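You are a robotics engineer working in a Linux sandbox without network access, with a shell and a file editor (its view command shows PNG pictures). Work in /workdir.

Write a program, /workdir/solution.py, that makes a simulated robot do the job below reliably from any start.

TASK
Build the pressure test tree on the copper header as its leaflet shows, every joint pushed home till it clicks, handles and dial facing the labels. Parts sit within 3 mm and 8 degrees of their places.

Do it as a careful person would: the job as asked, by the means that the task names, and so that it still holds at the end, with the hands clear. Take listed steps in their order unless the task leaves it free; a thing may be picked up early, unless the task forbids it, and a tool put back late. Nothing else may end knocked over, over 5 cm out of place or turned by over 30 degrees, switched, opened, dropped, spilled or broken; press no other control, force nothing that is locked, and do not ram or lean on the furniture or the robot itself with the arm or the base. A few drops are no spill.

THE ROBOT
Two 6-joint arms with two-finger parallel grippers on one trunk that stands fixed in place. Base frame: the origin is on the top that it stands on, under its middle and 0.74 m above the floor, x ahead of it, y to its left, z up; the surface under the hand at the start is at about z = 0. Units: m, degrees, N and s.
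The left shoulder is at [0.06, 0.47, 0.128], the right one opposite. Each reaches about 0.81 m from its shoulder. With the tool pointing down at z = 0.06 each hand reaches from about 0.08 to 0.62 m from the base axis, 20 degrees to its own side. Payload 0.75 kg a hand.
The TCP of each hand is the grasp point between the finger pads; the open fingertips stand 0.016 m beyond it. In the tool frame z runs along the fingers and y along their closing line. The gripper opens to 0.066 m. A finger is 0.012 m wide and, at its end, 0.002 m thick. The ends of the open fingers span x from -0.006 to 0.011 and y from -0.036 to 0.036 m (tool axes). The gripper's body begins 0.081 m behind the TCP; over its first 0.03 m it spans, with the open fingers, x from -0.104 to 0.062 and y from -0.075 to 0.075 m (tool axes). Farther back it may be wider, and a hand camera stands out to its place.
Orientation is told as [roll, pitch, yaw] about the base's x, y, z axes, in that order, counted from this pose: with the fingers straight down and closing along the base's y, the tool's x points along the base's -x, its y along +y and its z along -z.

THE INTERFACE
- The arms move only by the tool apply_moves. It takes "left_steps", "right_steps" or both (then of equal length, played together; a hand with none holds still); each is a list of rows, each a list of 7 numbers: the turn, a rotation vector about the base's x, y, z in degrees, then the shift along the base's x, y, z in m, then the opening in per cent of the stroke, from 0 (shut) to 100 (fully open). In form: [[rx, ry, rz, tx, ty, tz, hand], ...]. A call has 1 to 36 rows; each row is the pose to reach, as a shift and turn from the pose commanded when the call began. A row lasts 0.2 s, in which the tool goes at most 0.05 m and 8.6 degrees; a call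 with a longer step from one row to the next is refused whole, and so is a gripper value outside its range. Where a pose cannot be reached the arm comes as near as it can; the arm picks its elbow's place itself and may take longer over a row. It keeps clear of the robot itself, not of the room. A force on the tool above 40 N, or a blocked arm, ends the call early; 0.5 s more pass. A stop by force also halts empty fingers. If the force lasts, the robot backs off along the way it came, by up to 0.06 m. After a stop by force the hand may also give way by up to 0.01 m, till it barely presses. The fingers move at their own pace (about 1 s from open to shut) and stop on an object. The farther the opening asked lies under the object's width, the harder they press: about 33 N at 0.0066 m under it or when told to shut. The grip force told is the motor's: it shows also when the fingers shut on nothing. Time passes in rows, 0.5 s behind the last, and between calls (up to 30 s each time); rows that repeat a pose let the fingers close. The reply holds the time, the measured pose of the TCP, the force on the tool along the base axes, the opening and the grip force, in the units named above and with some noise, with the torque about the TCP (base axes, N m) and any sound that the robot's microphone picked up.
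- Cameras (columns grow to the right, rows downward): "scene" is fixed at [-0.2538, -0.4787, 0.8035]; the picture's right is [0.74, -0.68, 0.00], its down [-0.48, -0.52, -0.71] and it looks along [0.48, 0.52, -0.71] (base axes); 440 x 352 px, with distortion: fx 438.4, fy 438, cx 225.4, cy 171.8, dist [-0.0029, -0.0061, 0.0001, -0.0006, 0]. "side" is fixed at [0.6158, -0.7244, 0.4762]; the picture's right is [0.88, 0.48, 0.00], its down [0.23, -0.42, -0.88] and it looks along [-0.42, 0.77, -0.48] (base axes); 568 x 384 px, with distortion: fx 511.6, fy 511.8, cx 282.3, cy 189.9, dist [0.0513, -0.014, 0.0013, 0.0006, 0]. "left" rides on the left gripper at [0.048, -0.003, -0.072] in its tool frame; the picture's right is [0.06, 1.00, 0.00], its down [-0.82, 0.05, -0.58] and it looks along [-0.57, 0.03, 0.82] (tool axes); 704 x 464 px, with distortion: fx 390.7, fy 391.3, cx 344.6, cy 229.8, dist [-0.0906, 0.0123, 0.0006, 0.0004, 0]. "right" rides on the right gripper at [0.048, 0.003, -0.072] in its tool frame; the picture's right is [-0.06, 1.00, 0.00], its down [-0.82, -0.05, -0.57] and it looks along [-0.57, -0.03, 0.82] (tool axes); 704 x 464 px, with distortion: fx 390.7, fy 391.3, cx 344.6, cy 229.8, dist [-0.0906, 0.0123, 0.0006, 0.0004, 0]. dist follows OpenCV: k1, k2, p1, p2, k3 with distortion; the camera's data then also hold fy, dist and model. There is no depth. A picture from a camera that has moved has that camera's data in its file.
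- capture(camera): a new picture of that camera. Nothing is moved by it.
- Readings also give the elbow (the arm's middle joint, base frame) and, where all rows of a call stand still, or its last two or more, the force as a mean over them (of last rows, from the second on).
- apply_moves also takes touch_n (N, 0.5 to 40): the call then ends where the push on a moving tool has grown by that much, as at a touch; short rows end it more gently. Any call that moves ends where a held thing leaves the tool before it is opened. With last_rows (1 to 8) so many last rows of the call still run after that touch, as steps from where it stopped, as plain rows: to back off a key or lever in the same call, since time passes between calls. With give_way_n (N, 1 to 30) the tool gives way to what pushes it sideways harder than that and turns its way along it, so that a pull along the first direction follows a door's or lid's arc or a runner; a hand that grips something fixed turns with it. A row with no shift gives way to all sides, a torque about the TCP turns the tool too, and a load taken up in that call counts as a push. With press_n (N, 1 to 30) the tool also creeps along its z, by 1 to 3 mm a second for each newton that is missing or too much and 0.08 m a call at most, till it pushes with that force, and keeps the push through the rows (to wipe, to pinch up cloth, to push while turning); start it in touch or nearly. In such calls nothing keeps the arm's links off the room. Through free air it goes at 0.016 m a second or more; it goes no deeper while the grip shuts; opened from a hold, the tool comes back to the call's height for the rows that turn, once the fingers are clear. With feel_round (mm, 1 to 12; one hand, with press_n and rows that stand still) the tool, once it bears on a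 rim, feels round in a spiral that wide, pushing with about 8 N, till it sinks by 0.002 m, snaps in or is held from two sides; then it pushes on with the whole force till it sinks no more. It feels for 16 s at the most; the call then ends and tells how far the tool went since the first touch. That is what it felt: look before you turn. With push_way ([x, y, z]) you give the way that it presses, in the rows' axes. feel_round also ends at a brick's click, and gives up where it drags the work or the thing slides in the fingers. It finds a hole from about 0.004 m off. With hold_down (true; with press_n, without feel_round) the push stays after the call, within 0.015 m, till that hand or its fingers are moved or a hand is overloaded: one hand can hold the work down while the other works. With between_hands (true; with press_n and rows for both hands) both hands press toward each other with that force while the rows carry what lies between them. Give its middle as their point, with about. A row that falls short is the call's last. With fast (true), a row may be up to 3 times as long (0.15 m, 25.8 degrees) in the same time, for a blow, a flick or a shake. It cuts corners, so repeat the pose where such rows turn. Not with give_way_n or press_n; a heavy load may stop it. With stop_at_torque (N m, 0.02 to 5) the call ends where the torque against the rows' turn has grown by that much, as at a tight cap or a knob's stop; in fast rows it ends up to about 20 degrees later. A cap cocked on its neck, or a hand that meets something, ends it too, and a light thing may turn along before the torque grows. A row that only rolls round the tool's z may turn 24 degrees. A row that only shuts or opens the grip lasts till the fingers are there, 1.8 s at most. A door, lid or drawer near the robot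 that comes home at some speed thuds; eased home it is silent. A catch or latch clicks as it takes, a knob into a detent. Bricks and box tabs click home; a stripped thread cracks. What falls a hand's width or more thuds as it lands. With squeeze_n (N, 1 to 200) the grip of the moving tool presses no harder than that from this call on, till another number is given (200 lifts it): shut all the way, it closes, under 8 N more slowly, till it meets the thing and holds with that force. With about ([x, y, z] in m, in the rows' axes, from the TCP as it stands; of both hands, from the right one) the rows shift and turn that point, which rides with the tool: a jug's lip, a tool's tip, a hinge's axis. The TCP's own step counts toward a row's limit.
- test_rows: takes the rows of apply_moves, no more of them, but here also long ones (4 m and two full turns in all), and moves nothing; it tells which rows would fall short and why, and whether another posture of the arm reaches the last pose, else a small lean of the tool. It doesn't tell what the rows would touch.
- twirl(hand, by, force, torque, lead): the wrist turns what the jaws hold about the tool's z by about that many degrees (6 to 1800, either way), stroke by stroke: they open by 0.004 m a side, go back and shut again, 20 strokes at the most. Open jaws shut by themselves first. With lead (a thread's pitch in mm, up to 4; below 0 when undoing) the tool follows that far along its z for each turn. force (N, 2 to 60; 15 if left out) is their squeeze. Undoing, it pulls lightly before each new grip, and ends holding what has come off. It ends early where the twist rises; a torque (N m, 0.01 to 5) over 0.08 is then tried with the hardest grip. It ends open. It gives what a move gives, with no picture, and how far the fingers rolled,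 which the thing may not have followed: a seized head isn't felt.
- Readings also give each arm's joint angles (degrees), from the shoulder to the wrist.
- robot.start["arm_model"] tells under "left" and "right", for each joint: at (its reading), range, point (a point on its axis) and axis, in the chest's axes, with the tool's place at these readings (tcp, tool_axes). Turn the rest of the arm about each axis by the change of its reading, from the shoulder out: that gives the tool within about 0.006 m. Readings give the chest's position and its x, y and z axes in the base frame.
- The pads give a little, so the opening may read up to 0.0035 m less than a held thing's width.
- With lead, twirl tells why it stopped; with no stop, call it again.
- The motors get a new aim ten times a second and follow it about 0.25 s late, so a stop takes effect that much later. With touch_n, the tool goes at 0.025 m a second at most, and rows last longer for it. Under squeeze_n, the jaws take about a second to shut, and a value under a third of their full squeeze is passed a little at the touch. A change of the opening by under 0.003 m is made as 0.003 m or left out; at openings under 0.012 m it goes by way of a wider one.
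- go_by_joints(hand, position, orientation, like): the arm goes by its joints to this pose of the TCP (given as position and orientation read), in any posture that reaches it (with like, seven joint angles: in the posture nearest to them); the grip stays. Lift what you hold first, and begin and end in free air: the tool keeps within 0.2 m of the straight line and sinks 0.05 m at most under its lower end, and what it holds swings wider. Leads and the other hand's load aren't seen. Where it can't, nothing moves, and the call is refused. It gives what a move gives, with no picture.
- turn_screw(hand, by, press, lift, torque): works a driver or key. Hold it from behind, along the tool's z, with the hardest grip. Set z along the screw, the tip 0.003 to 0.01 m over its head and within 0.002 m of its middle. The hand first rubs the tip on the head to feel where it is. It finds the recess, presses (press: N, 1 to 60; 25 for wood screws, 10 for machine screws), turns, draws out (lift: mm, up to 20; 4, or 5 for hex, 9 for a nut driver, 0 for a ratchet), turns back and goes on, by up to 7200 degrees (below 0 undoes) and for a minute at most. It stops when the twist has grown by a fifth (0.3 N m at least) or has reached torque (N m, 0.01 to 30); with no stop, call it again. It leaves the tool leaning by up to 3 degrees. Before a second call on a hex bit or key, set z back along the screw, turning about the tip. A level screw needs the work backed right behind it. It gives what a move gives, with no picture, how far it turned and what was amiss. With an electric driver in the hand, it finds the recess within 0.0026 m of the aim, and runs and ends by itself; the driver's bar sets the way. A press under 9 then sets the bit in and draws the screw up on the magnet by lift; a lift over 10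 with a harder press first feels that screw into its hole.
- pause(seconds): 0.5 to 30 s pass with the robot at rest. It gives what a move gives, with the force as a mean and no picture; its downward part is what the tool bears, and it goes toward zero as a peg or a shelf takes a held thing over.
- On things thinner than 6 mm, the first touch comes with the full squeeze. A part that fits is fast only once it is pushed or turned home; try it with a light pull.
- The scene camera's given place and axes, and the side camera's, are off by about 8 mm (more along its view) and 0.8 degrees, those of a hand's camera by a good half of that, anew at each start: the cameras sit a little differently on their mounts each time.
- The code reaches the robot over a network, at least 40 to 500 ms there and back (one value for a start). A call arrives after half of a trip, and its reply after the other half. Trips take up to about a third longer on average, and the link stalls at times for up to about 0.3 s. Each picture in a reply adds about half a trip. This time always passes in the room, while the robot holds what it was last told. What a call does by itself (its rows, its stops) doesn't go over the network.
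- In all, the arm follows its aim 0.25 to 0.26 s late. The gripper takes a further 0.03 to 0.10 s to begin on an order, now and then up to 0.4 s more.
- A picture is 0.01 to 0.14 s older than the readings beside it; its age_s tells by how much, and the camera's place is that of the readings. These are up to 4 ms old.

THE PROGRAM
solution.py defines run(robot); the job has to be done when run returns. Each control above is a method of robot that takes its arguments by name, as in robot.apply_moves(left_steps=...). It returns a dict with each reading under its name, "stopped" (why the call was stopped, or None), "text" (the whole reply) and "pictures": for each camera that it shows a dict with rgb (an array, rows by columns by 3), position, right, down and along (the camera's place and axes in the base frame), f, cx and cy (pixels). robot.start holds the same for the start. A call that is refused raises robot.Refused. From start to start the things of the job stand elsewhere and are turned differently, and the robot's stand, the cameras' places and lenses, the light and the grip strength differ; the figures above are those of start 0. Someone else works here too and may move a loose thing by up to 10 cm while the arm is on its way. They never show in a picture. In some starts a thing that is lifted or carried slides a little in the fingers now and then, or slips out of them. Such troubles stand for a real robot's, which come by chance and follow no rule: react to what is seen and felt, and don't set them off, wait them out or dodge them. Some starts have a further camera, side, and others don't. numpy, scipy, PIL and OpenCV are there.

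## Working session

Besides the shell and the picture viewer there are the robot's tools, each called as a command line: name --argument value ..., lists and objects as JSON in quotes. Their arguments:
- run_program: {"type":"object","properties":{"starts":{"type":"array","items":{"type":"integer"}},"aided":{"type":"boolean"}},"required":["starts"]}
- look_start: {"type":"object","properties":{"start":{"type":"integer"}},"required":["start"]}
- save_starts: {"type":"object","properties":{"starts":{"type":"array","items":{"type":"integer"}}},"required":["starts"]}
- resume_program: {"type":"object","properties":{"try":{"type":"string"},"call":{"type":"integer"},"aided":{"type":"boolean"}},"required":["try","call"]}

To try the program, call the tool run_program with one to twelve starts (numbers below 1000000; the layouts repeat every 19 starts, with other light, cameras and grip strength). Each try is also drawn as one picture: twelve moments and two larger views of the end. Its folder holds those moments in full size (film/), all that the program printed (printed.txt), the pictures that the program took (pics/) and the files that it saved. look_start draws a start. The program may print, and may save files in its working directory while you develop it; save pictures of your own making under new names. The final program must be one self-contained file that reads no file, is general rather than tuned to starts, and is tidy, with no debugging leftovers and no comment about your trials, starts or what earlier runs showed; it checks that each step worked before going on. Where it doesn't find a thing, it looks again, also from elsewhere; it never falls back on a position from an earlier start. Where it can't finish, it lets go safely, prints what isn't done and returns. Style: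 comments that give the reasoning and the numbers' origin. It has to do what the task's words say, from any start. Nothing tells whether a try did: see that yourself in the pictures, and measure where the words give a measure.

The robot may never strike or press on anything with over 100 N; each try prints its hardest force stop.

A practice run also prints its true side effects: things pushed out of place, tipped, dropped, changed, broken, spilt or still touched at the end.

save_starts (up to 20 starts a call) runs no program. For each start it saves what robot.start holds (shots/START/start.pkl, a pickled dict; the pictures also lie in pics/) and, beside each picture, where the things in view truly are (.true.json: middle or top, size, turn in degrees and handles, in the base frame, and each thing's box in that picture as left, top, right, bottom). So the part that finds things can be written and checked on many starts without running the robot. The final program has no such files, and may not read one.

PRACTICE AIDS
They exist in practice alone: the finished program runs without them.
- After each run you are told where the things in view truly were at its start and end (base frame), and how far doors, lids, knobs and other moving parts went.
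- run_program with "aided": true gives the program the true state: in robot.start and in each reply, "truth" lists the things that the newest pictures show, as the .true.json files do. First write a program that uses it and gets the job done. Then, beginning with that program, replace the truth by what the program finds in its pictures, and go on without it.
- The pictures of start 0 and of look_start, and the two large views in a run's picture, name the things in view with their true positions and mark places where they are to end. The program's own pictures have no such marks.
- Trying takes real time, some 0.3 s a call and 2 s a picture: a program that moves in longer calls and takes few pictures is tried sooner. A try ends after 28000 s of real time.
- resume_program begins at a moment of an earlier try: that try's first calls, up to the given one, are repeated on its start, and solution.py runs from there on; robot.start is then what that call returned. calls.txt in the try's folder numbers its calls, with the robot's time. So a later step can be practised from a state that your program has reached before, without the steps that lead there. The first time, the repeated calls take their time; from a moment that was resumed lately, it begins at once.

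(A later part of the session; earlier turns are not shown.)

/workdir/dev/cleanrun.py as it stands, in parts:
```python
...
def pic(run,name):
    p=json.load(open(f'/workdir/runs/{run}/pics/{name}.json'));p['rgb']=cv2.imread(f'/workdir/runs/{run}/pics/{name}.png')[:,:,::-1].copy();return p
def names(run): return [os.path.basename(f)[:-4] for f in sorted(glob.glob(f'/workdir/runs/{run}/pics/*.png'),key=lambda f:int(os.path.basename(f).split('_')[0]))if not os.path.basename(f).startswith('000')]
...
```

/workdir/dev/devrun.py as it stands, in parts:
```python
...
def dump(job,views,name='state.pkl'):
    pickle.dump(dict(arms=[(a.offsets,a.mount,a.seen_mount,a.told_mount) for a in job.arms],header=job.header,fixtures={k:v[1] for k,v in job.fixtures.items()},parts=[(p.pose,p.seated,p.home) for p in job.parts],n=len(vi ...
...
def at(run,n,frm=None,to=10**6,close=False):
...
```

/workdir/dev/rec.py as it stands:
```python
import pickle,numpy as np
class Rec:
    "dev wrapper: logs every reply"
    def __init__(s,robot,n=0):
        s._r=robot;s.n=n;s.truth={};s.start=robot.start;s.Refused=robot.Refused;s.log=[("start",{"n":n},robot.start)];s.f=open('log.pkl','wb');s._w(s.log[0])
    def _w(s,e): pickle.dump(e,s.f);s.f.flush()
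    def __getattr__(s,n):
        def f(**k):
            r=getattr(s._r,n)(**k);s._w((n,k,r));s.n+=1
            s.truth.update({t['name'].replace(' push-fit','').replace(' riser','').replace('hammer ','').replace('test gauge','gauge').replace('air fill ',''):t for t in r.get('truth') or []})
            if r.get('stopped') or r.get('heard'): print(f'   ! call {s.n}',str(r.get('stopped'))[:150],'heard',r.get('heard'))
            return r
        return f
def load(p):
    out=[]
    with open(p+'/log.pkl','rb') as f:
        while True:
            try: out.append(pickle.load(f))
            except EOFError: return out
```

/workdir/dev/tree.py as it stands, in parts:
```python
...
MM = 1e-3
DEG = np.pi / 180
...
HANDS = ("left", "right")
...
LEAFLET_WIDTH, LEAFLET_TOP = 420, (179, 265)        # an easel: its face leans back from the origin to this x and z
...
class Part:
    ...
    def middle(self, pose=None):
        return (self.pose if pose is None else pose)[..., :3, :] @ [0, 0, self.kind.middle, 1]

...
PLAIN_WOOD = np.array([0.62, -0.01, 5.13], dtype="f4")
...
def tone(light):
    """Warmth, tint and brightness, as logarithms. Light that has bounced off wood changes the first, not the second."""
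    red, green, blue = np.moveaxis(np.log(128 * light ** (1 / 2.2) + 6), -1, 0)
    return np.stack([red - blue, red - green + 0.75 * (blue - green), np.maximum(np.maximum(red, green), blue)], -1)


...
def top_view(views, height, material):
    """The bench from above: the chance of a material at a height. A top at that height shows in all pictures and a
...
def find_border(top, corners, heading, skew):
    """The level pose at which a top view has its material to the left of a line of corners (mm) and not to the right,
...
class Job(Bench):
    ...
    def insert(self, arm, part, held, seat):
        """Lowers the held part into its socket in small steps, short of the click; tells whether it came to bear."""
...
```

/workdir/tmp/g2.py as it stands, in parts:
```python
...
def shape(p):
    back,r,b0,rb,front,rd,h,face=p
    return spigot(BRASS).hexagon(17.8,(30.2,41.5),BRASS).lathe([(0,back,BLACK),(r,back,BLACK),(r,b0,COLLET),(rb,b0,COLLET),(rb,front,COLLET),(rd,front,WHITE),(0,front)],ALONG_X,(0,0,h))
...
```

run_program --starts '[36,37,38,39,40,41,42,43,44,45,46,47]' --aided true

```text
start 36: the program ran to its end; ended at 1855 s after 874 calls; force stops 2, the hardest at 40 N; side effects: none; picture: runs/034_start36/film.png
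truly, at the start (base frame, m): red riser pipe middle [0.29, -0.092, 0.036], turned -90.0 degrees; red push-fit valve middle [0.25, 0.433, 0.02], turned 58.0 degrees; hammer arrestor middle [0.13, -0.166, 0.013], turned 140.0 degrees; blue riser pipe middle [0.22, -0.092, 0.036], turned -90.0 degrees; blue push-fit valve middle [0.447, 0.067, 0.017], turned -33.0 degrees; test gauge middle [0.447, -0.229, 0.011], turned -129.0 degrees; white riser pipe middle [0.36, -0.092, 0.036], turned -90.0 degrees; white push-fit valve middle [0.323, 0.286, 0.029], turned 9.0 degrees; air fill nipple middle [0.158, 0.147, 0.011], turned -81.0 degrees; pressure test tree leaflet middle [0.569, 0.102, 0.133], turned -86.0 degrees; shower trim plate middle [0.285, -0.38, 0.017], turned -90.0 degrees; shower lever middle [0.43, -0.388, 0.018], turned 180.0 degrees
truly, at the end (base frame, m): red riser pipe middle [0.3, 0.185, 0.083], turned -133.0 degrees; red push-fit valve middle [0.293, 0.185, 0.132], turned -90.0 degrees; hammer arrestor middle [0.299, 0.185, 0.195], turned -112.0 degrees; blue riser pipe middle [0.3, 0.1, 0.083], turned -74.0 degrees; blue push-fit valve middle [0.293, 0.1, 0.132], turned -91.0 degrees; test gauge middle [0.299, 0.1, 0.192], turned -87.0 degrees; white riser pipe middle [0.3, 0.015, 0.083], turned -149.0 degrees; white push-fit valve middle [0.293, 0.015, 0.132], turned -89.0 degrees; air fill nipple middle [0.3, 0.015, 0.18], turned 70.0 degrees; shower trim plate middle [0.285, -0.38, 0.017], turned -90.0 degrees; shower lever middle [0.43, -0.388, 0.018], turned 180.0 degrees; shower valve leaflet middle [0.589, -0.62, 0.133], turned -90.0 degrees; chrome sleeve middle [0.368, -0.8, 0.025], turned -90.0 degrees
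bring:11 search:3 laid:2 twist:4 press:9 felt:2 rev:3
! call 493 stopped in row 4 (left hand): the force on the tool passed its limit at 40 N (the readings are from
! call 643 stopped in row 3 (left hand): the force on the tool passed its limit at 40 N (the readings are from
9 home; yaws [('-0.2', '0.0'), ('-0.3', '-1.0'), ('0.7', '1.0'), ('3.0', '3.0')]

start 37: the program ran to its end; ended at 1889 s after 932 calls; force stops 0; side effects: none; picture: runs/034_start37/film.png
truly, at the start (base frame, m): red riser pipe middle [0.29, -0.242, 0.036], turned -90.0 degrees; red push-fit valve middle [0.4, -0.07, 0.02], turned 138.0 degrees; hammer arrestor middle [0.429, -0.3, 0.013], turned -36.0 degrees; blue riser pipe middle [0.22, -0.242, 0.036], turned -90.0 degrees; blue push-fit valve middle [0.22, 0.078, 0.02], turned 1.0 degrees; test gauge middle [0.148, -0.079, 0.011], turned 162.0 degrees; white riser pipe middle [0.36, -0.242, 0.036], turned -90.0 degrees; white push-fit valve middle [0.373, 0.087, 0.021], turned 68.0 degrees; air fill nipple middle [0.166, -0.296, 0.011], turned 165.0 degrees; shower trim plate middle [0.285, -0.53, 0.017], turned -90.0 degrees; shower lever middle [0.43, -0.538, 0.018], turned 180.0 degrees
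truly, at the end (base frame, m): red riser pipe middle [0.3, 0.035, 0.083], turned -109.0 degrees; red push-fit valve middle [0.293, 0.035, 0.132], turned -91.0 degrees; hammer arrestor middle [0.3, 0.035, 0.195], turned 177.0 degrees; blue riser pipe middle [0.3, -0.05, 0.083], turned -98.0 degrees; blue push-fit valve middle [0.293, -0.05, 0.132], turned -92.0 degrees; test gauge middle [0.3, -0.051, 0.192], turned -90.0 degrees; white riser pipe middle [0.3, -0.135, 0.083], turned -78.0 degrees; white push-fit valve middle [0.293, -0.135, 0.132], turned -89.0 degrees; air fill nipple middle [0.299, -0.136, 0.18], turned 110.0 degrees; shower trim plate middle [0.285, -0.53, 0.017], turned -90.0 degrees; shower lever middle [0.43, -0.538, 0.018], turned 180.0 degrees
bring:12 search:3 laid:3 twist:4 press:10 felt:6 rev:2
9 home; yaws [('-0.8', '-1.0'), ('-2.3', '-2.0'), ('1.5', '1.0'), ('1.0', '0.0')]

start 38: the program ran to its end; ended at 1562 s after 905 calls; force stops 0; side effects: none; picture: runs/034_start38/film.png
truly, at the start (base frame, m): red riser pipe middle [0.29, -0.192, 0.036], turned -90.0 degrees; red push-fit valve middle [0.185, 0.131, 0.017], turned 128.0 degrees; hammer arrestor middle [0.436, -0.226, 0.013], turned -33.0 degrees; blue riser pipe middle [0.22, -0.192, 0.036], turned -90.0 degrees; blue push-fit valve middle [0.146, 0.156, 0.017], turned 13.0 degrees; test gauge middle [0.09, -0.117, 0.011], turned 146.0 degrees; white riser pipe middle [0.36, -0.192, 0.036], turned -90.0 degrees; white push-fit valve middle [0.124, -0.061, 0.021], turned -158.0 degrees; air fill nipple middle [0.394, -0.055, 0.011], turned 58.0 degrees; pressure test tree leaflet middle [0.566, 0.058, 0.133], turned -88.0 degrees; shower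 trim plate middle [0.285, -0.48, 0.017], turned -90.0 degrees; shower lever middle [0.43, -0.488, 0.018], turned 180.0 degrees
truly, at the end (base frame, m): red riser pipe middle [0.3, 0.085, 0.083], turned -125.0 degrees; red push-fit valve middle [0.293, 0.085, 0.132], turned -90.0 degrees; hammer arrestor middle [0.299, 0.085, 0.195], turned -39.0 degrees; blue riser pipe middle [0.3, 0.0, 0.083], turned -132.0 degrees; blue push-fit valve middle [0.294, 0.0, 0.132], turned -87.0 degrees; test gauge middle [0.3, 0.001, 0.192], turned -90.0 degrees; white riser pipe middle [0.3, -0.085, 0.083], turned -87.0 degrees; white push-fit valve middle [0.293, -0.086, 0.132], turned -89.0 degrees; air fill nipple middle [0.299, -0.086, 0.18], turned 98.0 degrees; shower trim plate middle [0.285, -0.48, 0.017], turned -90.0 degrees; shower lever middle [0.43, -0.488, 0.018], turned 180.0 degrees; shower valve leaflet middle [0.589, -0.72, 0.133], turned -90.0 degrees
bring:11 search:3 laid:1 twist:6 press:9 felt:6 rev:2 slip:1
9 home; yaws [('-0.1', '0.0'), ('2.6', '3.0'), ('0.6', '1.0'), ('-0.5', '0.0')]

start 39: the program ran to its end; ended at 1511 s after 784 calls; force stops 0; side effects: none; picture: runs/034_start39/film.png
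truly, at the start (base frame, m): red riser pipe middle [0.29, -0.092, 0.036], turned -90.0 degrees; red push-fit valve middle [0.21, 0.029, 0.017], turned -36.0 degrees; hammer arrestor middle [0.12, 0.081, 0.013], turned -141.0 degrees; blue riser pipe middle [0.22, -0.092, 0.036], turned -90.0 degrees; blue push-fit valve middle [0.428, 0.106, 0.02], turned 10.0 degrees; test gauge middle [0.281, -0.265, 0.011], turned 81.0 degrees; white riser pipe middle [0.36, -0.092, 0.036], turned -90.0 degrees; white push-fit valve middle [0.328, 0.381, 0.017], turned -173.0 degrees; air fill nipple middle [0.409, 0.002, 0.011], turned 8.0 degrees; shower trim plate middle [0.285, -0.38, 0.017], turned -90.0 degrees; pressure test tree leaflet middle [0.575, 0.07, 0.133], turned -88.0 degrees; shower lever middle [0.43, -0.388, 0.018], turned 180.0 degrees
truly, at the end (base frame, m): red riser pipe middle [0.3, 0.185, 0.083], turned -153.0 degrees; red push-fit valve middle [0.293, 0.185, 0.132], turned -92.0 degrees; hammer arrestor middle [0.3, 0.185, 0.195], turned -139.0 degrees; blue riser pipe middle [0.3, 0.1, 0.083], turned -51.0 degrees; blue push-fit valve middle [0.293, 0.1, 0.132], turned -91.0 degrees; test gauge middle [0.3, 0.1, 0.192], turned -92.0 degrees; white riser pipe middle [0.3, 0.015, 0.083], turned -150.0 degrees; white push-fit valve middle [0.294, 0.015, 0.132], turned -90.0 degrees; air fill nipple middle [0.3, 0.014, 0.18], turned 110.0 degrees; shower trim plate middle [0.284, -0.384, 0.017], turned -89.0 degrees; shower lever middle [0.43, -0.388, 0.018], turned 180.0 degrees; shower valve leaflet middle [0.589, -0.62, 0.133], turned -90.0 degrees; chrome sleeve middle [0.368, -0.8, 0.025], turned -90.0 degrees
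bring:10 search:2 laid:1 twist:3 press:9 felt:4 rev:1
9 home; yaws [('-1.9', '-2.0'), ('-0.6', '-1.0'), ('-0.5', '0.0'), ('-1.6', '-2.0')]

start 40: the program ran to its end; ended at 1466 s after 894 calls; force stops 0; side effects: none; picture: runs/034_start40/film.png
truly, at the start (base frame, m): red riser pipe middle [0.29, 0.008, 0.036], turned -90.0 degrees; red push-fit valve middle [0.399, 0.439, 0.02], turned -164.0 degrees; hammer arrestor middle [0.408, -0.128, 0.013], turned -176.0 degrees; blue riser pipe middle [0.22, 0.008, 0.036], turned -90.0 degrees; blue push-fit valve middle [0.078, 0.21, 0.02], turned 138.0 degrees; test gauge middle [0.168, 0.143, 0.011], turned -49.0 degrees; white riser pipe middle [0.36, 0.008, 0.036], turned -90.0 degrees; white push-fit valve middle [0.106, 0.277, 0.02], turned -169.0 degrees; air fill nipple middle [0.421, 0.088, 0.011], turned -44.0 degrees; shower trim plate middle [0.285, -0.28, 0.017], turned -90.0 degrees; shower lever middle [0.43, -0.288, 0.018], turned 180.0 degrees; pressure test tree leaflet middle [0.589, 0.2, 0.133], turned -90.0 degrees
truly, at the end (base frame, m): red riser pipe middle [0.3, 0.285, 0.083], turned -105.0 degrees; red push-fit valve middle [0.293, 0.285, 0.132], turned -90.0 degrees; hammer arrestor middle [0.3, 0.285, 0.195], turned -152.0 degrees; blue riser pipe middle [0.3, 0.2, 0.083], turned -58.0 degrees; blue push-fit valve middle [0.293, 0.2, 0.132], turned -91.0 degrees; test gauge middle [0.299, 0.201, 0.192], turned -91.0 degrees; white riser pipe middle [0.3, 0.115, 0.083], turned -163.0 degrees; white push-fit valve middle [0.293, 0.115, 0.132], turned -90.0 degrees; air fill nipple middle [0.3, 0.115, 0.18], turned 77.0 degrees; shower trim plate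 middle [0.285, -0.28, 0.017], turned -90.0 degrees; shower lever middle [0.43, -0.288, 0.018], turned 180.0 degrees; chrome sleeve middle [0.368, -0.7, 0.025], turned -90.0 degrees; shower valve leaflet middle [0.589, -0.52, 0.133], turned -90.0 degrees; pressure test tree leaflet middle [0.593, 0.2, 0.133], turned -89.0 degrees
bring:13 search:4 laid:2 twist:2 press:9 felt:3 rev:2 slip:1
9 home; yaws [('-0.1', '0.0'), ('0.2', '-1.0'), ('-0.1', '0.0'), ('-0.7', '-1.0')]

start 41: the program ran to its end; ended at 338 s after 130 calls; force stops 0; side effects: none; picture: runs/034_start41/film.png
truly, at the start (base frame, m): red riser pipe middle [0.29, -0.142, 0.036], turned -90.0 degrees; red push-fit valve middle [0.429, -0.015, 0.019], turned 124.0 degrees; hammer arrestor middle [0.402, 0.029, 0.013], turned 176.0 degrees; blue riser pipe middle [0.22, -0.142, 0.036], turned -90.0 degrees; blue push-fit valve middle [0.342, 0.313, 0.018], turned -63.0 degrees; test gauge middle [0.221, -0.275, 0.011], turned -58.0 degrees; white riser pipe middle [0.36, -0.142, 0.036], turned -90.0 degrees; white push-fit valve middle [0.137, 0.34, 0.02], turned 158.0 degrees; air fill nipple middle [0.079, -0.128, 0.011], turned -20.0 degrees; pressure test tree leaflet middle [0.589, 0.05, 0.133], turned -90.0 degrees; shower trim plate middle [0.285, -0.43, 0.017], turned -90.0 degrees; shower lever middle [0.43, -0.438, 0.018], turned 180.0 degrees
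truly, at the end (base frame, m): red riser pipe middle [0.29, -0.142, 0.036], turned -90.0 degrees; red push-fit valve middle [0.429, -0.015, 0.019], turned 124.0 degrees; hammer arrestor middle [0.402, 0.029, 0.013], turned 176.0 degrees; blue riser pipe middle [0.22, -0.142, 0.036], turned -90.0 degrees; blue push-fit valve middle [0.342, 0.313, 0.018], turned -63.0 degrees; test gauge middle [0.221, -0.275, 0.011], turned -58.0 degrees; white riser pipe middle [0.36, -0.142, 0.036], turned -90.0 degrees; white push-fit valve middle [0.137, 0.34, 0.02], turned 158.0 degrees; air fill nipple middle [0.079, -0.128, 0.011], turned -20.0 degrees; shower trim plate middle [0.285, -0.43, 0.017], turned -90.0 degrees; shower lever middle [0.43, -0.438, 0.018], turned 180.0 degrees; shower valve leaflet middle [0.589, -0.67, 0.133], turned -90.0 degrees
search:2 drag:3
header [303.2   54.17] missing ['white valve', 'gauge']
THINK AGAIN get at
THINK AGAIN get at
STUCK no hand can get at the red valve
0 home; yaws []

start 42: the program ran to its end; ended at 1912 s after 1248 calls; force stops 0; side effects: none; picture: runs/034_start42/film.png
truly, at the start (base frame, m): red riser pipe middle [0.29, -0.242, 0.036], turned -90.0 degrees; red push-fit valve middle [0.158, 0.093, 0.017], turned -7.0 degrees; hammer arrestor middle [0.422, -0.13, 0.013], turned 121.0 degrees; blue riser pipe middle [0.22, -0.242, 0.036], turned -90.0 degrees; blue push-fit valve middle [0.416, 0.143, 0.02], turned -90.0 degrees; test gauge middle [0.261, -0.381, 0.011], turned -56.0 degrees; white riser pipe middle [0.36, -0.242, 0.036], turned -90.0 degrees; white push-fit valve middle [0.179, -0.075, 0.017], turned 2.0 degrees; air fill nipple middle [0.402, -0.07, 0.011],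 turned -93.0 degrees; pressure test tree leaflet middle [0.589, -0.05, 0.133], turned -90.0 degrees; shower lever middle [0.43, -0.538, 0.018], turned 180.0 degrees; shower trim plate middle [0.285, -0.53, 0.017], turned -90.0 degrees
truly, at the end (base frame, m): red riser pipe middle [0.3, 0.035, 0.083], turned -89.0 degrees; red push-fit valve middle [0.293, 0.035, 0.132], turned -91.0 degrees; hammer arrestor middle [0.3, 0.035, 0.195], turned -131.0 degrees; blue riser pipe middle [0.3, -0.05, 0.083], turned -78.0 degrees; blue push-fit valve middle [0.293, -0.05, 0.132], turned -88.0 degrees; test gauge middle [0.298, -0.049, 0.193], turned -89.0 degrees; white riser pipe middle [0.3, -0.135, 0.083], turned -61.0 degrees; white push-fit valve middle [0.293, -0.135, 0.132], turned -89.0 degrees; air fill nipple middle [0.402, -0.07, 0.011], turned -93.0 degrees; shower trim plate middle [0.285, -0.53, 0.017], turned -90.0 degrees; shower lever middle [0.43, -0.538, 0.018], turned 180.0 degrees
bring:10 search:2 laid:2 twist:32 press:7 felt:2 rev:2
STUCK the gauge would not go home
7 home; yaws []

start 43: the program ran to its end; ended at 1391 s after 752 calls; force stops 0; side effects: none; picture: runs/034_start43/film.png
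truly, at the start (base frame, m): red riser pipe middle [0.29, -0.192, 0.036], turned -90.0 degrees; red push-fit valve middle [0.409, 0.302, 0.02], turned 86.0 degrees; hammer arrestor middle [0.175, -0.305, 0.013], turned -78.0 degrees; blue riser pipe middle [0.22, -0.192, 0.036], turned -90.0 degrees; blue push-fit valve middle [0.252, 0.215, 0.029], turned -25.0 degrees; test gauge middle [0.333, -0.325, 0.011], turned -100.0 degrees; white riser pipe middle [0.36, -0.192, 0.036], turned -90.0 degrees; white push-fit valve middle [0.413, 0.058, 0.02], turned -110.0 degrees; air fill nipple middle [0.215, -0.055, 0.011], turned 20.0 degrees; pressure test tree leaflet middle [0.589, 0.0, 0.133], turned -90.0 degrees; shower trim plate middle [0.285, -0.48, 0.017], turned -90.0 degrees; shower lever middle [0.43, -0.488, 0.018], turned 180.0 degrees
truly, at the end (base frame, m): red riser pipe middle [0.3, 0.085, 0.083], turned -108.0 degrees; red push-fit valve middle [0.293, 0.085, 0.132], turned -90.0 degrees; hammer arrestor middle [0.299, 0.086, 0.195], turned -127.0 degrees; blue riser pipe middle [0.3, 0.0, 0.083], turned -55.0 degrees; blue push-fit valve middle [0.293, 0.0, 0.132], turned -91.0 degrees; test gauge middle [0.299, 0.0, 0.192], turned -90.0 degrees; white riser pipe middle [0.3, -0.085, 0.083], turned -74.0 degrees; white push-fit valve middle [0.293, -0.085, 0.132], turned -90.0 degrees; air fill nipple middle [0.299, -0.086, 0.18], turned 92.0 degrees; shower trim plate middle [0.285, -0.48, 0.017], turned -90.0 degrees; shower lever middle [0.43, -0.488, 0.018], turned 180.0 degrees; shower valve leaflet middle [0.589, -0.72, 0.133], turned -90.0 degrees
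bring:9 search:2 laid:1 twist:3 press:9 felt:2
9 home; yaws [('-0.6', '0.0'), ('-0.7', '-1.0'), ('0.4', '0.0'), ('0.3', '0.0')]

start 44: the program ran to its end; ended at 1536 s after 891 calls; force stops 0; side effects: none; picture: runs/034_start44/film.png
truly, at the start (base frame, m): red riser pipe middle [0.29, -0.142, 0.036], turned -90.0 degrees; red push-fit valve middle [0.167, 0.1, 0.02], turned 54.0 degrees; hammer arrestor middle [0.34, -0.272, 0.013], turned 141.0 degrees; blue riser pipe middle [0.22, -0.142, 0.036], turned -90.0 degrees; blue push-fit valve middle [0.106, 0.27, 0.02], turned 122.0 degrees; test gauge middle [0.255, -0.282, 0.011], turned 7.0 degrees; white riser pipe middle [0.36, -0.142, 0.036], turned -90.0 degrees; white push-fit valve middle [0.402, 0.251, 0.02], turned 179.0 degrees; air fill nipple middle [0.218, -0.012, 0.011], turned 166.0 degrees; pressure test tree leaflet middle [0.574, 0.046, 0.133], turned -90.0 degrees; shower trim plate middle [0.285, -0.43, 0.017], turned -90.0 degrees; shower lever middle [0.43, -0.437, 0.018], turned 180.0 degrees
truly, at the end (base frame, m): red riser pipe middle [0.3, 0.135, 0.083], turned -91.0 degrees; red push-fit valve middle [0.293, 0.135, 0.132], turned -91.0 degrees; hammer arrestor middle [0.3, 0.135, 0.195], turned -127.0 degrees; blue riser pipe middle [0.3, 0.05, 0.083], turned -59.0 degrees; blue push-fit valve middle [0.293, 0.05, 0.132], turned -90.0 degrees; test gauge middle [0.299, 0.051, 0.192], turned -91.0 degrees; white riser pipe middle [0.3, -0.035, 0.083], turned -63.0 degrees; white push-fit valve middle [0.293, -0.035, 0.132], turned -91.0 degrees; air fill nipple middle [0.299, -0.036, 0.18], turned -139.0 degrees; shower trim plate middle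 [0.285, -0.43, 0.017], turned -90.0 degrees; shower lever middle [0.43, -0.437, 0.018], turned 180.0 degrees; shower valve leaflet middle [0.589, -0.67, 0.133], turned -90.0 degrees
bring:11 search:3 laid:2 twist:6 press:11 felt:3 rev:1
9 home; yaws [('-0.8', '-1.0'), ('-0.4', '0.0'), ('-2.5', '-1.0'), ('0.2', '-1.0')]

start 45: the program ran to its end; ended at 1198 s after 696 calls; force stops 0; side effects: none; picture: runs/034_start45/film.png
truly, at the start (base frame, m): red riser pipe middle [0.29, -0.092, 0.036], turned -90.0 degrees; red push-fit valve middle [0.184, 0.077, 0.02], turned 107.0 degrees; hammer arrestor middle [0.097, -0.248, 0.013], turned -144.0 degrees; blue riser pipe middle [0.22, -0.092, 0.036], turned -90.0 degrees; blue push-fit valve middle [0.24, 0.345, 0.026], turned 126.0 degrees; test gauge middle [0.138, -0.106, 0.011], turned -54.0 degrees; white riser pipe middle [0.36, -0.092, 0.036], turned -90.0 degrees; white push-fit valve middle [0.085, 0.16, 0.02], turned 176.0 degrees; air fill nipple middle [0.128, 0.005, 0.011], turned 110.0 degrees; pressure test tree leaflet middle [0.536, 0.185, 0.133], turned -90.0 degrees; shower trim plate middle [0.285, -0.38, 0.017], turned -90.0 degrees; shower lever middle [0.43, -0.388, 0.018], turned 180.0 degrees
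truly, at the end (base frame, m): red riser pipe middle [0.3, 0.185, 0.083], turned -117.0 degrees; red push-fit valve middle [0.293, 0.185, 0.132], turned -91.0 degrees; hammer arrestor middle [0.3, 0.185, 0.195], turned -117.0 degrees; blue riser pipe middle [0.3, 0.1, 0.083], turned -61.0 degrees; blue push-fit valve middle [0.293, 0.1, 0.132], turned -90.0 degrees; test gauge middle [0.299, 0.1, 0.192], turned -90.0 degrees; white riser pipe middle [0.3, 0.015, 0.083], turned -117.0 degrees; white push-fit valve middle [0.293, 0.015, 0.132], turned -91.0 degrees; air fill nipple middle [0.3, 0.015, 0.18], turned 122.0 degrees; shower trim plate middle [0.285, -0.38, 0.017], turned -90.0 degrees; shower lever middle [0.43, -0.388, 0.018], turned 180.0 degrees; shower valve leaflet middle [0.589, -0.62, 0.133], turned -90.0 degrees; pressure test tree leaflet middle [0.536, 0.185, 0.133], turned -90.0 degrees; chrome sleeve middle [0.368, -0.8, 0.025], turned -90.0 degrees
bring:9 twist:1 press:9 felt:3
9 home; yaws [('-1.3', '-1.0'), ('0.2', '0.0'), ('-0.6', '-1.0'), ('0.3', '0.0')]

start 46: the program ran to its end; ended at 1465 s after 779 calls; force stops 0; side effects: none; picture: runs/034_start46/film.png
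truly, at the start (base frame, m): red riser pipe middle [0.29, -0.092, 0.036], turned -90.0 degrees; red push-fit valve middle [0.424, 0.299, 0.021], turned 9.0 degrees; hammer arrestor middle [0.144, -0.004, 0.013], turned 171.0 degrees; blue riser pipe middle [0.22, -0.092, 0.036], turned -90.0 degrees; blue push-fit valve middle [0.087, 0.216, 0.02], turned -146.0 degrees; test gauge middle [0.172, 0.151, 0.011], turned 142.0 degrees; white riser pipe middle [0.36, -0.092, 0.036], turned -90.0 degrees; white push-fit valve middle [0.385, 0.073, 0.017], turned 71.0 degrees; air fill nipple middle [0.183, -0.208, 0.011], turned 110.0 degrees; pressure test tree leaflet middle [0.541, 0.03, 0.133], turned -90.0 degrees; shower trim plate middle [0.285, -0.38, 0.017], turned -90.0 degrees; shower lever middle [0.43, -0.388, 0.018], turned 180.0 degrees
truly, at the end (base frame, m): red riser pipe middle [0.3, 0.185, 0.083], turned -32.0 degrees; red push-fit valve middle [0.293, 0.185, 0.132], turned -91.0 degrees; hammer arrestor middle [0.3, 0.186, 0.195], turned 87.0 degrees; blue riser pipe middle [0.3, 0.1, 0.083], turned -141.0 degrees; blue push-fit valve middle [0.293, 0.101, 0.132], turned -93.0 degrees; test gauge middle [0.299, 0.101, 0.192], turned -90.0 degrees; white riser pipe middle [0.3, 0.015, 0.083], turned -149.0 degrees; white push-fit valve middle [0.293, 0.015, 0.132], turned -89.0 degrees; air fill nipple middle [0.299, 0.016, 0.18], turned 115.0 degrees; shower trim plate middle [0.285, -0.38, 0.017], turned -90.0 degrees; shower lever middle [0.43, -0.388, 0.018], turned 180.0 degrees; shower valve leaflet middle [0.589, -0.62, 0.133], turned -90.0 degrees; chrome sleeve middle [0.368, -0.8, 0.025], turned -90.0 degrees
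bring:10 search:3 laid:2 twist:2 press:9 felt:2 rev:1
9 home; yaws [('-0.5', '-1.0'), ('-3.8', '-3.0'), ('1.3', '1.0'), ('-0.2', '0.0')]

start 47: the program ran to its end; ended at 1625 s after 895 calls; force stops 1, the hardest at 40 N; side effects: none; picture: runs/034_start47/film.png
truly, at the start (base frame, m): red riser pipe middle [0.29, -0.092, 0.036], turned -90.0 degrees; red push-fit valve middle [0.434, -0.013, 0.02], turned -16.0 degrees; hammer arrestor middle [0.204, -0.008, 0.013], turned -25.0 degrees; blue riser pipe middle [0.22, -0.092, 0.036], turned -90.0 degrees; blue push-fit valve middle [0.2, 0.199, 0.017], turned 57.0 degrees; test gauge middle [0.125, -0.182, 0.011], turned 38.0 degrees; white riser pipe middle [0.36, -0.092, 0.036], turned -90.0 degrees; white push-fit valve middle [0.421, 0.272, 0.017], turned 97.0 degrees; air fill nipple middle [0.411, -0.139, 0.011], turned 162.0 degrees; pressure test tree leaflet middle [0.575, 0.148, 0.133], turned -92.0 degrees; shower trim plate middle [0.285, -0.38, 0.017], turned -90.0 degrees; shower lever middle [0.43, -0.388, 0.018], turned 180.0 degrees
truly, at the end (base frame, m): red riser pipe middle [0.3, 0.185, 0.083], turned -119.0 degrees; red push-fit valve middle [0.293, 0.185, 0.132], turned -90.0 degrees; hammer arrestor middle [0.299, 0.185, 0.195], turned -147.0 degrees; blue riser pipe middle [0.3, 0.1, 0.083], turned -60.0 degrees; blue push-fit valve middle [0.293, 0.1, 0.132], turned -90.0 degrees; test gauge middle [0.299, 0.101, 0.192], turned -90.0 degrees; white riser pipe middle [0.3, 0.015, 0.083], turned -84.0 degrees; white push-fit valve middle [0.293, 0.015, 0.132], turned -89.0 degrees; air fill nipple middle [0.3, 0.015, 0.18], turned -130.0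 degrees; shower trim plate middle [0.285, -0.38, 0.017], turned -90.0 degrees; shower lever middle [0.43, -0.388, 0.018], turned 180.0 degrees; shower valve leaflet middle [0.589, -0.62, 0.133], turned -90.0 degrees; chrome sleeve middle [0.368, -0.8, 0.025], turned -90.0 degrees
bring:12 search:3 laid:1 twist:2 press:10 felt:5 nopush:1
! call 343 stopped in row 3 (left hand): the force on the tool passed its limit at 40 N (the readings are from
9 home; yaws [('0.1', '0.0'), ('0.3', '0.0'), ('1.0', '1.0'), ('-0.0', '0.0')]
```

```bash
cd /workdir; cat runs/034_start41/log.txt | cut -c1-200 | head -40; echo ------; grep -n "== " runs/034_start42/log.txt | sed -n '28,70p' | cut -c1-120
```

```text
== prepared: call 108 t=212 cpu=64
header [303.2   54.17] missing ['white valve', 'gauge']
== drag red valve: call 108 t=212 cpu=69
THINK AGAIN get at
   truth ([0.429, -0.015, 0.019], 124.0, 90) seated False home False
== search red valve: call 108 t=212 cpu=77
   truth ([0.429, -0.015, 0.019], 124.0, 90) seated False home False
== drag red valve: call 119 t=278 cpu=88
THINK AGAIN get at
   truth ([0.429, -0.015, 0.019], 124.0, 90) seated False home False
== search red valve: call 119 t=278 cpu=96
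   truth ([0.429, -0.015, 0.019], 124.0, 90) seated False home False
== drag red valve: call 129 t=319 cpu=103
STUCK no hand can get at the red valve
== end: call 130 t=338 cpu=111
home [False, False, False, False, False, False, False, False, False]
------
313:== twist gauge: call 776 t=1328 cpu=107
325:== twist gauge: call 795 t=1352 cpu=108
337:== twist gauge: call 814 t=1375 cpu=108
349:== twist gauge: call 832 t=1396 cpu=109
361:== twist gauge: call 850 t=1418 cpu=110
373:== twist gauge: call 868 t=1441 cpu=111
385:== twist gauge: call 886 t=1462 cpu=112
397:== twist gauge: call 904 t=1485 cpu=113
409:== twist gauge: call 922 t=1507 cpu=113
421:== twist gauge: call 940 t=1529 cpu=114
433:== twist gauge: call 958 t=1551 cpu=115
445:== twist gauge: call 976 t=1573 cpu=116
457:== twist gauge: call 995 t=1596 cpu=116
469:== twist gauge: call 1013 t=1618 cpu=117
481:== twist gauge: call 1031 t=1641 cpu=118
493:== twist gauge: call 1049 t=1663 cpu=119
505:== twist gauge: call 1067 t=1685 cpu=120
517:== twist gauge: call 1085 t=1707 cpu=121
529:== twist gauge: call 1103 t=1730 cpu=121
541:== twist gauge: call 1121 t=1752 cpu=122
553:== twist gauge: call 1139 t=1774 cpu=123
565:== twist gauge: call 1157 t=1796 cpu=124
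577:== twist gauge: call 1175 t=1818 cpu=125
589:== twist gauge: call 1193 t=1841 cpu=126
601:== twist gauge: call 1211 t=1863 cpu=126
613:== twist gauge: call 1229 t=1885 cpu=127
626:== end: call 1248 t=1911 cpu=128
```

View /workdir/runs/034_start41/film.png

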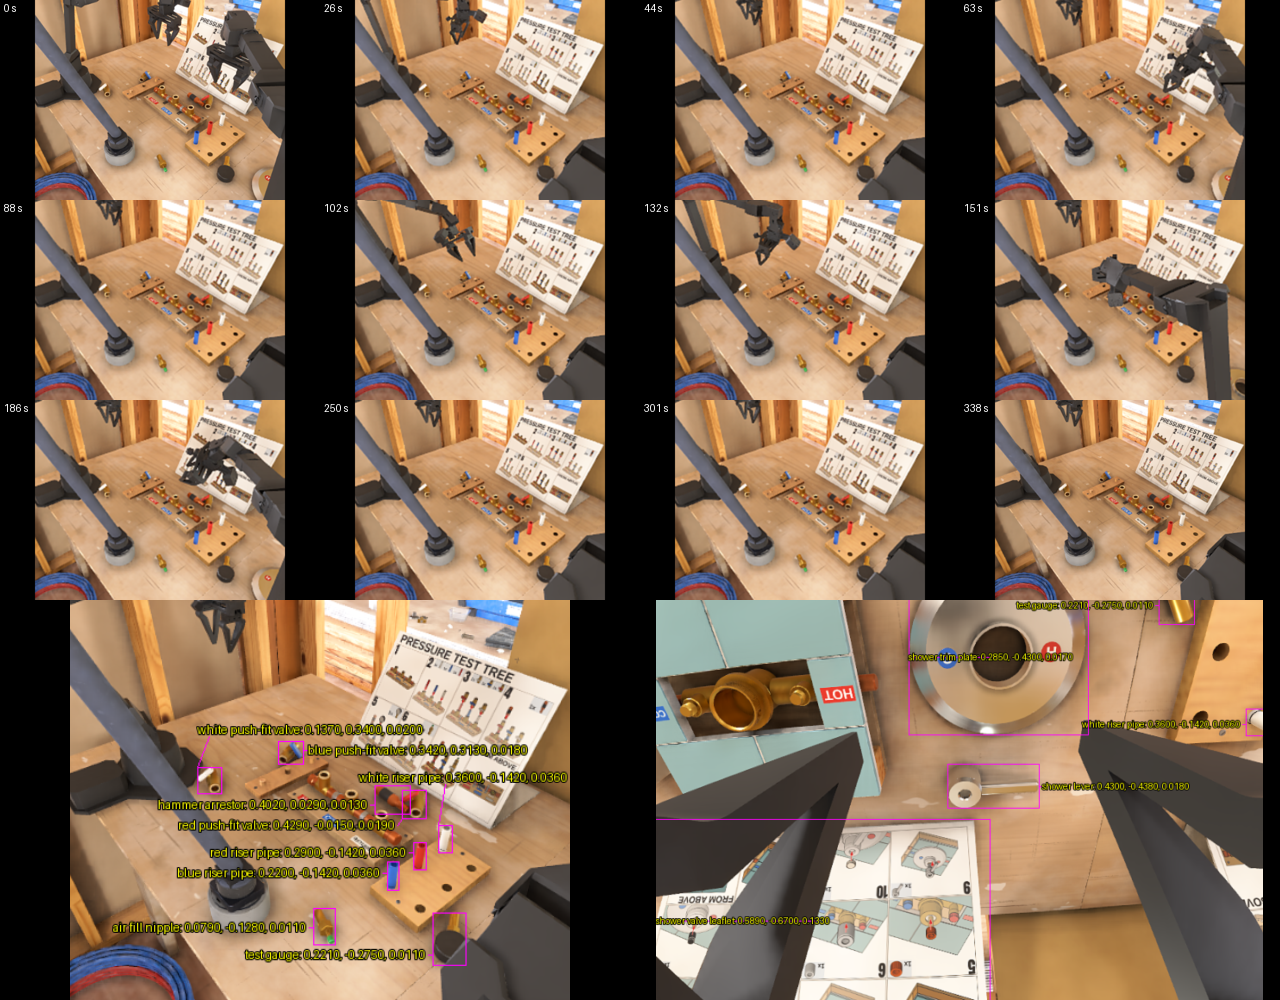

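```bash
cd /workdir && export OMP_NUM_THREADS=1 OPENBLAS_NUM_THREADS=1 && cat > tmp/d1.py <<'EOF'
import sys;sys.path.insert(0,'/workdir/dev')
from devrun import *
job,views,truth=at('034_start41',108,frm=0,to=108)
views=views[2:]
print(len(views),{k:v[1][:2,3]/MM for k,v in job.fixtures.items()})
for a in job.arms: print(a.hand,a.offsets/DEG,np.median(a.woods,0))
for p in job.parts: print(p.name,None if p.pose is None else p.middle()/MM,truth[p.name]['centre'])
heading=np.arctan2(job.header[Y, X], job.header[X, X]);half=LEAFLET_WIDTH/2
top=top_view(views,0,paper)
pose,c=find_border(top,[(25, half), (0, half), (0, -half), (25, -half)],heading,12*DEG);print(pose[:2,3]/MM,c)
cv2.imwrite('tmp/m1.png',cv2.resize((top[::-1,::-1]*255).astype('u1'),None,fx=2,fy=2))
ims=[cv2.resize(v.rgb[:,:,::-1],None,fx=.3,fy=.3,interpolation=cv2.INTER_AREA) for v in views]
while len(ims)%6: ims.append(ims[0]*0)
m=np.vstack([np.hstack(ims[i:i+6]) for i in range(0,len(ims),6)]);t=cv2.imread('tmp/m1.png');t=np.pad(t,((0,0),(0,m.shape[1]-t.shape[1]),(0,0)))
cv2.imwrite('tmp/m.png',np.vstack([m,t]))
EOF
python tmp/d1.py; sed -n '290,345p' runs/034_start42/log.txt | cut -c1-170
```

```text
48 {'trunk': array([0., 0.]), 'header': array([303.2 ,  54.17]), 'block': array([ 295.18, -170.58]), 'strip': array([291.3 , 329.69])}
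left [ 1.23  0.42 -0.07 -4.3  -0.79 -0.83] [0.71 0.12 5.43]
right [ 1.34  0.66 -0.98 -1.87 -1.69  1.67] [0.62 0.03 5.12]
red pipe [ 294.09 -137.48   35.7 ] [0.29, -0.142, 0.036]
blue pipe [ 224.07 -138.53   34.79] [0.22, -0.142, 0.036]
white pipe [ 365.52 -137.35   33.97] [0.36, -0.142, 0.036]
red valve None [0.429, -0.015, 0.019]
blue valve [341.67 323.21  14.47] [0.342, 0.313, 0.018]
white valve None [0.137, 0.34, 0.02]
arrestor [406.39  44.24  12.58] [0.402, 0.029, 0.013]
gauge None [0.221, -0.275, 0.011]
nipple [  83.25 -128.68   12.7 ] [0.079, -0.128, 0.011]
[500.53  56.12] 0.4701761
twist gauge right 0.08 3.43 [-0.0 -1.1 72.1] 60.00
  sight gauge [0.0 0.0 0.9 -0.7 -0.8 0.3] 0.95 90 0.87
  socket [-2.2 -1.5 1.5] -2.52 0.86
  sight gauge [-0.0 -0.0 0.5 -0.4 -0.2 0.0] 0.88 99 0.82
  socket [-2.7 -1.7 1.5] -1.99 0.86
  at grasp [0.1 0.1 0.1 -0.4 1.2 -0.3] [-2.0 -1.7 0.7]
  grip 21.50 22.00
  twisted [0.1 -0.4 -0.3 -0.2 0.1 -0.0] [-1.1 -1.5 0.6]
  sight gauge [0.0 -0.8 -3.3 -0.9 -0.6 0.2] 0.91 85 0.78
  socket [-0.9 -0.6 1.4] -3.35 0.81
   truth ([0.298, -0.05, 0.193], -90.0, 1) seated True home False
== twist gauge: call 757 t=1305 cpu=106
twist gauge right 0.08 3.35 [-0.0 -1.1 72.1] 60.00
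  sight gauge [-0.0 -0.4 2.9 -0.9 -0.6 0.1] 0.93 91 0.81
  socket [-1.8 -1.2 1.5] -0.40 1.19
  sight gauge [0.0 0.1 1.4 -0.9 0.3 -0.1] 0.85 101 0.78
  socket [-2.7 -0.9 1.4] 1.04 1.06
  at grasp [-0.2 0.2 0.0 -0.0 -0.0 1.9] [-0.4 -2.7 -0.1]
  grip 21.50 22.00
  twisted [0.2 0.3 0.0 0.2 -0.1 -0.1] [-0.9 -1.5 0.2]
  sight gauge [0.0 -1.1 -4.0 -0.2 -0.5 0.2] 0.80 76 0.77
  socket [-0.2 -0.5 1.4] -4.01 1.07
   truth ([0.298, -0.05, 0.193], -88.0, 1) seated True home False
== twist gauge: call 776 t=1328 cpu=107
twist gauge right 0.08 4.01 [-0.0 -1.1 72.1] 60.00
  sight gauge [-0.0 -0.3 4.0 -1.6 -0.3 0.1] 0.94 102 0.82
  socket [-1.8 -0.8 1.5] -0.03 1.35
  sight gauge [-0.1 1.1 1.4 -1.6 0.2 -0.3] 0.70 222 0.66
  socket [-3.4 -0.5 1.2] 1.37 0.30
  at grasp [0.0 0.2 -0.1 0.3 -0.4 0.3] [-0.9 -1.8 0.6]
  grip 21.30 22.00
  twisted [-0.1 0.1 0.4 0.0 0.3 -0.1] [-0.2 -1.1 0.2]
  sight gauge [0.0 -0.9 -5.0 -0.8 -0.5 0.1] 0.85 85 0.70
  socket [-0.8 -0.5 1.3] -4.95 0.91
   truth ([0.298, -0.05, 0.193], -90.0, 1) seated True home False
== twist gauge: call 795 t=1352 cpu=108
twist gauge right 0.08 4.95 [-0.0 -1.1 72.1] 60.00
  sight gauge [-0.0 -0.6 3.6 -1.1 -0.3 0.1] 0.91 90 0.78
  socket [-1.9 -0.8 1.5] -1.36 1.48
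  sight gauge [-0.0 0.1 0.5 -0.3 0.5 -0.2] 0.82 223 0.77
  socket [-2.2 -0.3 1.2] -0.81 1.36
  at grasp [0.1 0.0 0.0 -0.5 -0.4 -0.9] [-1.3 -0.6 0.2]
  grip 21.50 22.00
  twisted [0.2 0.2 0.1 0.1 0.1 -0.2] [-0.8 -2.0 0.4]
  sight gauge [0.0 -0.8 -4.3 -1.3 -0.5 0.1] 0.87 90 0.77
  socket [-1.3 -0.5 1.3] -4.27 0.75
   truth ([0.298, -0.05, 0.193], -90.0, 1) seated True home False
== twist gauge: call 814 t=1375 cpu=108
twist gauge right 0.08 4.27 [-0.0 -1.1 72.1] 60.00
  sight gauge [-0.0 -0.6 3.8 -0.8 -0.1 0.2] 0.94 97 0.83
  socket [-2.1 -0.6 1.6] -0.43 1.34
  sight gauge [0.0 0.0 1.0 -0.9 0.1 -0.2] 0.78 107 0.64
  socket [-3.0 -0.5 1.3] 0.54 1.33
  at grasp [0.1 0.0 0.3 -0.7 0.0 1.2] [-1.1 -1.0 -0.7]
  grip 21.50 22.00
  twisted [0.2 -0.2 -0.1 -0.1 -0.4 -0.1] [-0.1 -0.2 0.0]
```

View /workdir/tmp/m.png

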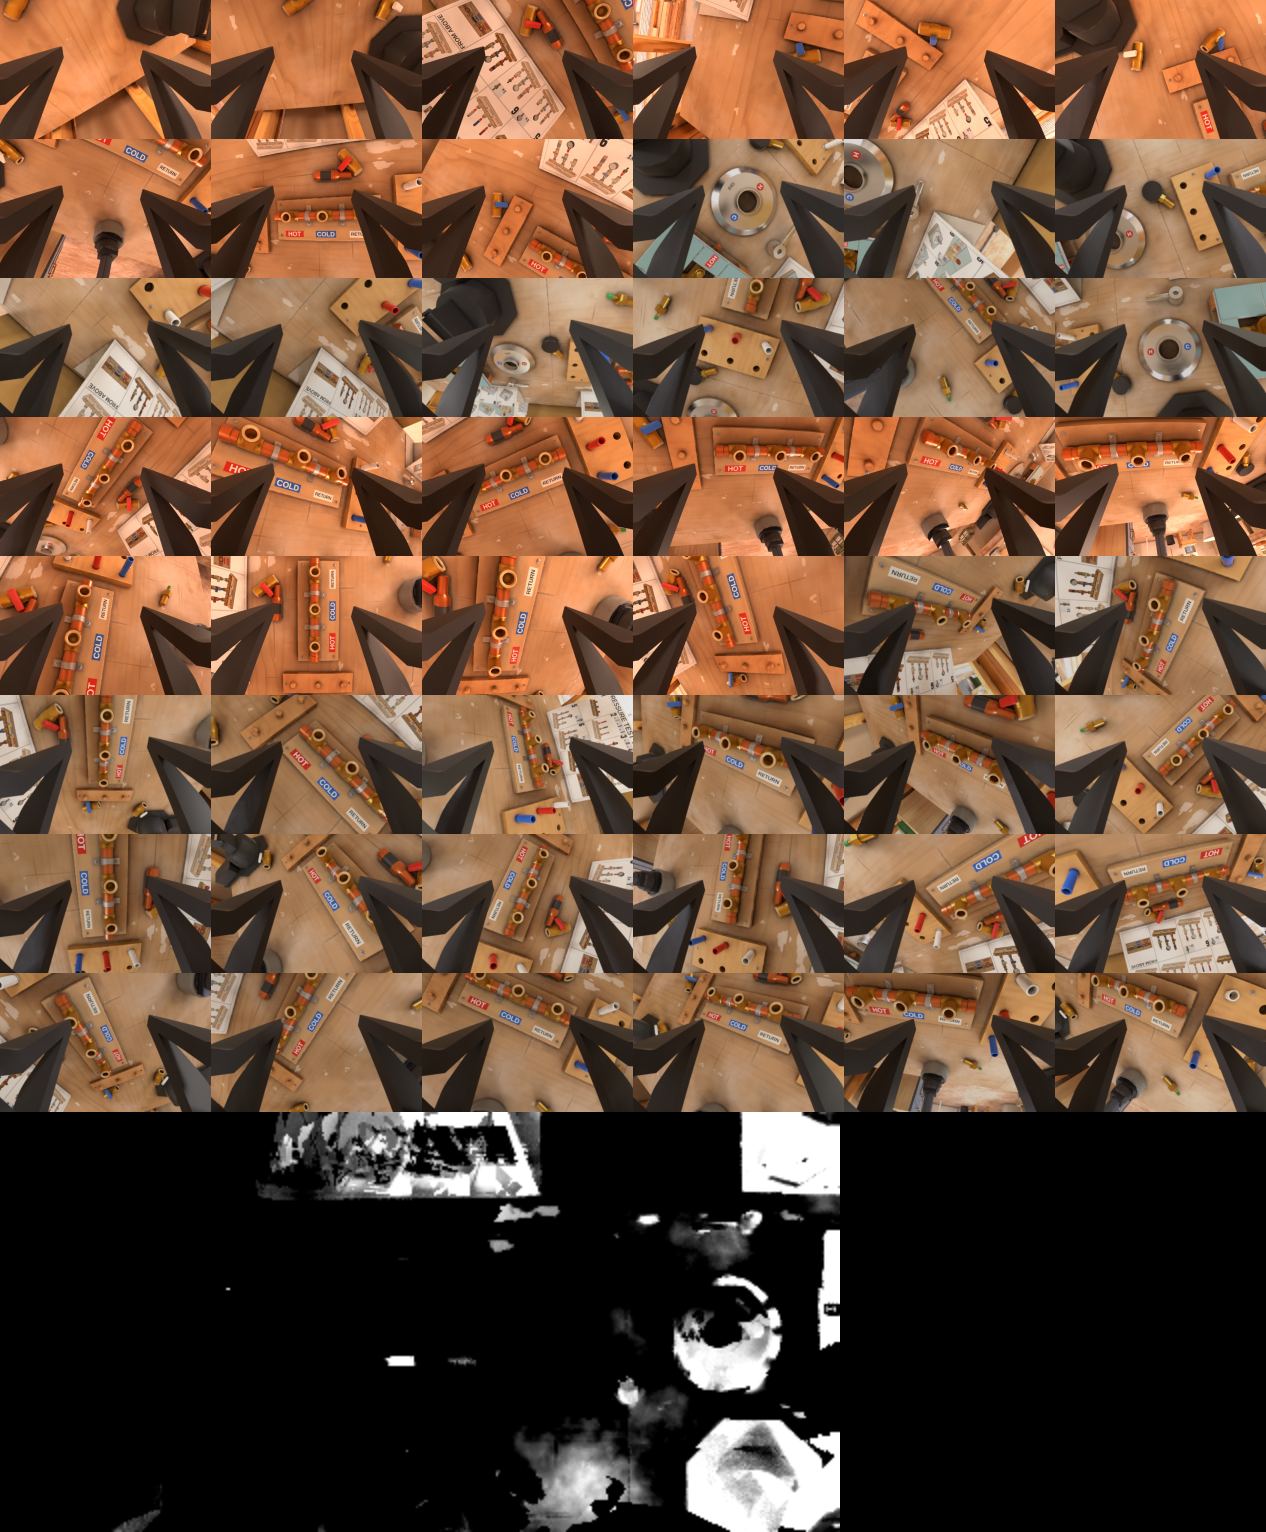

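```bash
cd /workdir && export OMP_NUM_THREADS=1 OPENBLAS_NUM_THREADS=1 && cat > tmp/d2.py <<'EOF'
import sys,glob,os;sys.path.insert(0,'/workdir/dev')
from cleanrun import *
def tones(rgb):
    l=cv2.GaussianBlur((rgb.astype('f4')/128)**2.2,(0,0),.7);return tone(l[::4,::4]).reshape(-1,3)
def est(t,it,start=PLAIN_WOOD):
    w=start
    for _ in range(it):
        m=(abs(t-w)<[.3,.14,.9]).all(1)
        if m.sum()>200: w=np.median(t[m],0)
    return w
R=[]
for d in sorted(glob.glob('runs/0[1-3][0-9]_*')):
    run=os.path.basename(d)
    if run[:3] not in ('017','027','030','031','032','034'): continue
    N=names(run)[:45]
    for h in HANDS:
        T=[tones(pic(run,n)['rgb']) for n in [n for n in N if h in n][:12]]
        if len(T)<6: continue
        a,b=[np.median([est(t,it) for t in T],0) for it in (1,6)]
        R.append((b[0],run,h,a,b,np.median([np.median(t[t[:,2]>4.5],0) for t in T],0)))
R.sort(key=first);pickle.dump(R,open('tmp/casts.pkl','wb'))
for r in R[:6]+R[-8:]: print(*r[1:])
B=np.array([r[4] for r in R]);print(len(R),B.mean(0),B.std(0),B.min(0),B.max(0))
R.sort(key=lambda r:r[4][1])
for r in R[:4]+R[-4:]: print(*r[1:])
EOF
time python tmp/d2.py
```

```text
030_start10 right [ 0.44 -0.04  5.17] [ 0.37 -0.04  5.2 ] [ 0.37 -0.04  5.21]
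032_start116 right [ 0.47 -0.01  5.3 ] [ 0.39 -0.01  5.32] [ 0.33 -0.01  5.3 ]
031_start102 right [ 0.49 -0.04  5.32] [ 0.45 -0.04  5.33] [ 0.44 -0.04  5.33]
032_start112 right [ 0.51 -0.02  5.23] [ 0.46 -0.02  5.24] [ 0.47 -0.02  5.24]
034_start36 right [ 0.52 -0.02  5.08] [ 0.48 -0.01  5.07] [ 0.46 -0.02  5.09]
030_start5 right [ 0.52 -0.05  5.35] [ 0.49 -0.05  5.36] [ 0.49 -0.05  5.36]
034_start44 left [0.72 0.02 4.92] [0.72 0.02 4.92] [0.69 0.02 4.93]
030_start13 left [0.71 0.02 4.97] [0.72 0.02 4.97] [0.71 0.01 5.01]
030_start11 left [ 0.72 -0.02  4.88] [ 0.73 -0.02  4.87] [ 0.72 -0.02  4.9 ]
031_start100 left [ 0.72 -0.01  5.27] [ 0.73 -0.01  5.27] [ 0.72 -0.01  5.27]
032_start134 left [ 0.73 -0.03  4.87] [ 0.74 -0.03  4.87] [ 0.73 -0.03  4.91]
031_start108 left [ 0.75 -0.    5.01] [ 0.76 -0.    5.01] [ 0.76 -0.    5.02]
034_start41 left [0.64 0.12 5.43] [0.78 0.12 5.44] [0.99 0.13 5.34]
034_start40 left [0.76 0.03 4.91] [0.78 0.03 4.91] [0.76 0.02 4.96]
96 [ 0.6  -0.    5.14] [0.08 0.03 0.17] [ 0.37 -0.1   4.69] [0.78 0.12 5.55]
034_start43 left [ 0.54 -0.1   5.09] [ 0.54 -0.1   5.09] [ 0.53 -0.1   5.09]
030_start9 left [ 0.54 -0.06  5.2 ] [ 0.53 -0.06  5.21] [ 0.52 -0.06  5.21]
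030_start5 right [ 0.52 -0.05  5.35] [ 0.49 -0.05  5.36] [ 0.49 -0.05  5.36]
031_start100 right [ 0.61 -0.05  5.24] [ 0.62 -0.05  5.24] [ 0.62 -0.05  5.25]
032_start115 right [0.58 0.04 5.08] [0.57 0.05 5.08] [0.53 0.04 5.1 ]
032_start131 right [0.64 0.05 5.03] [0.64 0.05 5.03] [0.63 0.04 5.03]
031_start103 left [0.67 0.05 4.92] [0.68 0.05 4.91] [0.65 0.05 4.96]
034_start41 left [0.64 0.12 5.43] [0.78 0.12 5.44] [0.99 0.13 5.34]
real	0m29.039s
user	0m23.990s
sys	0m2.286s
```

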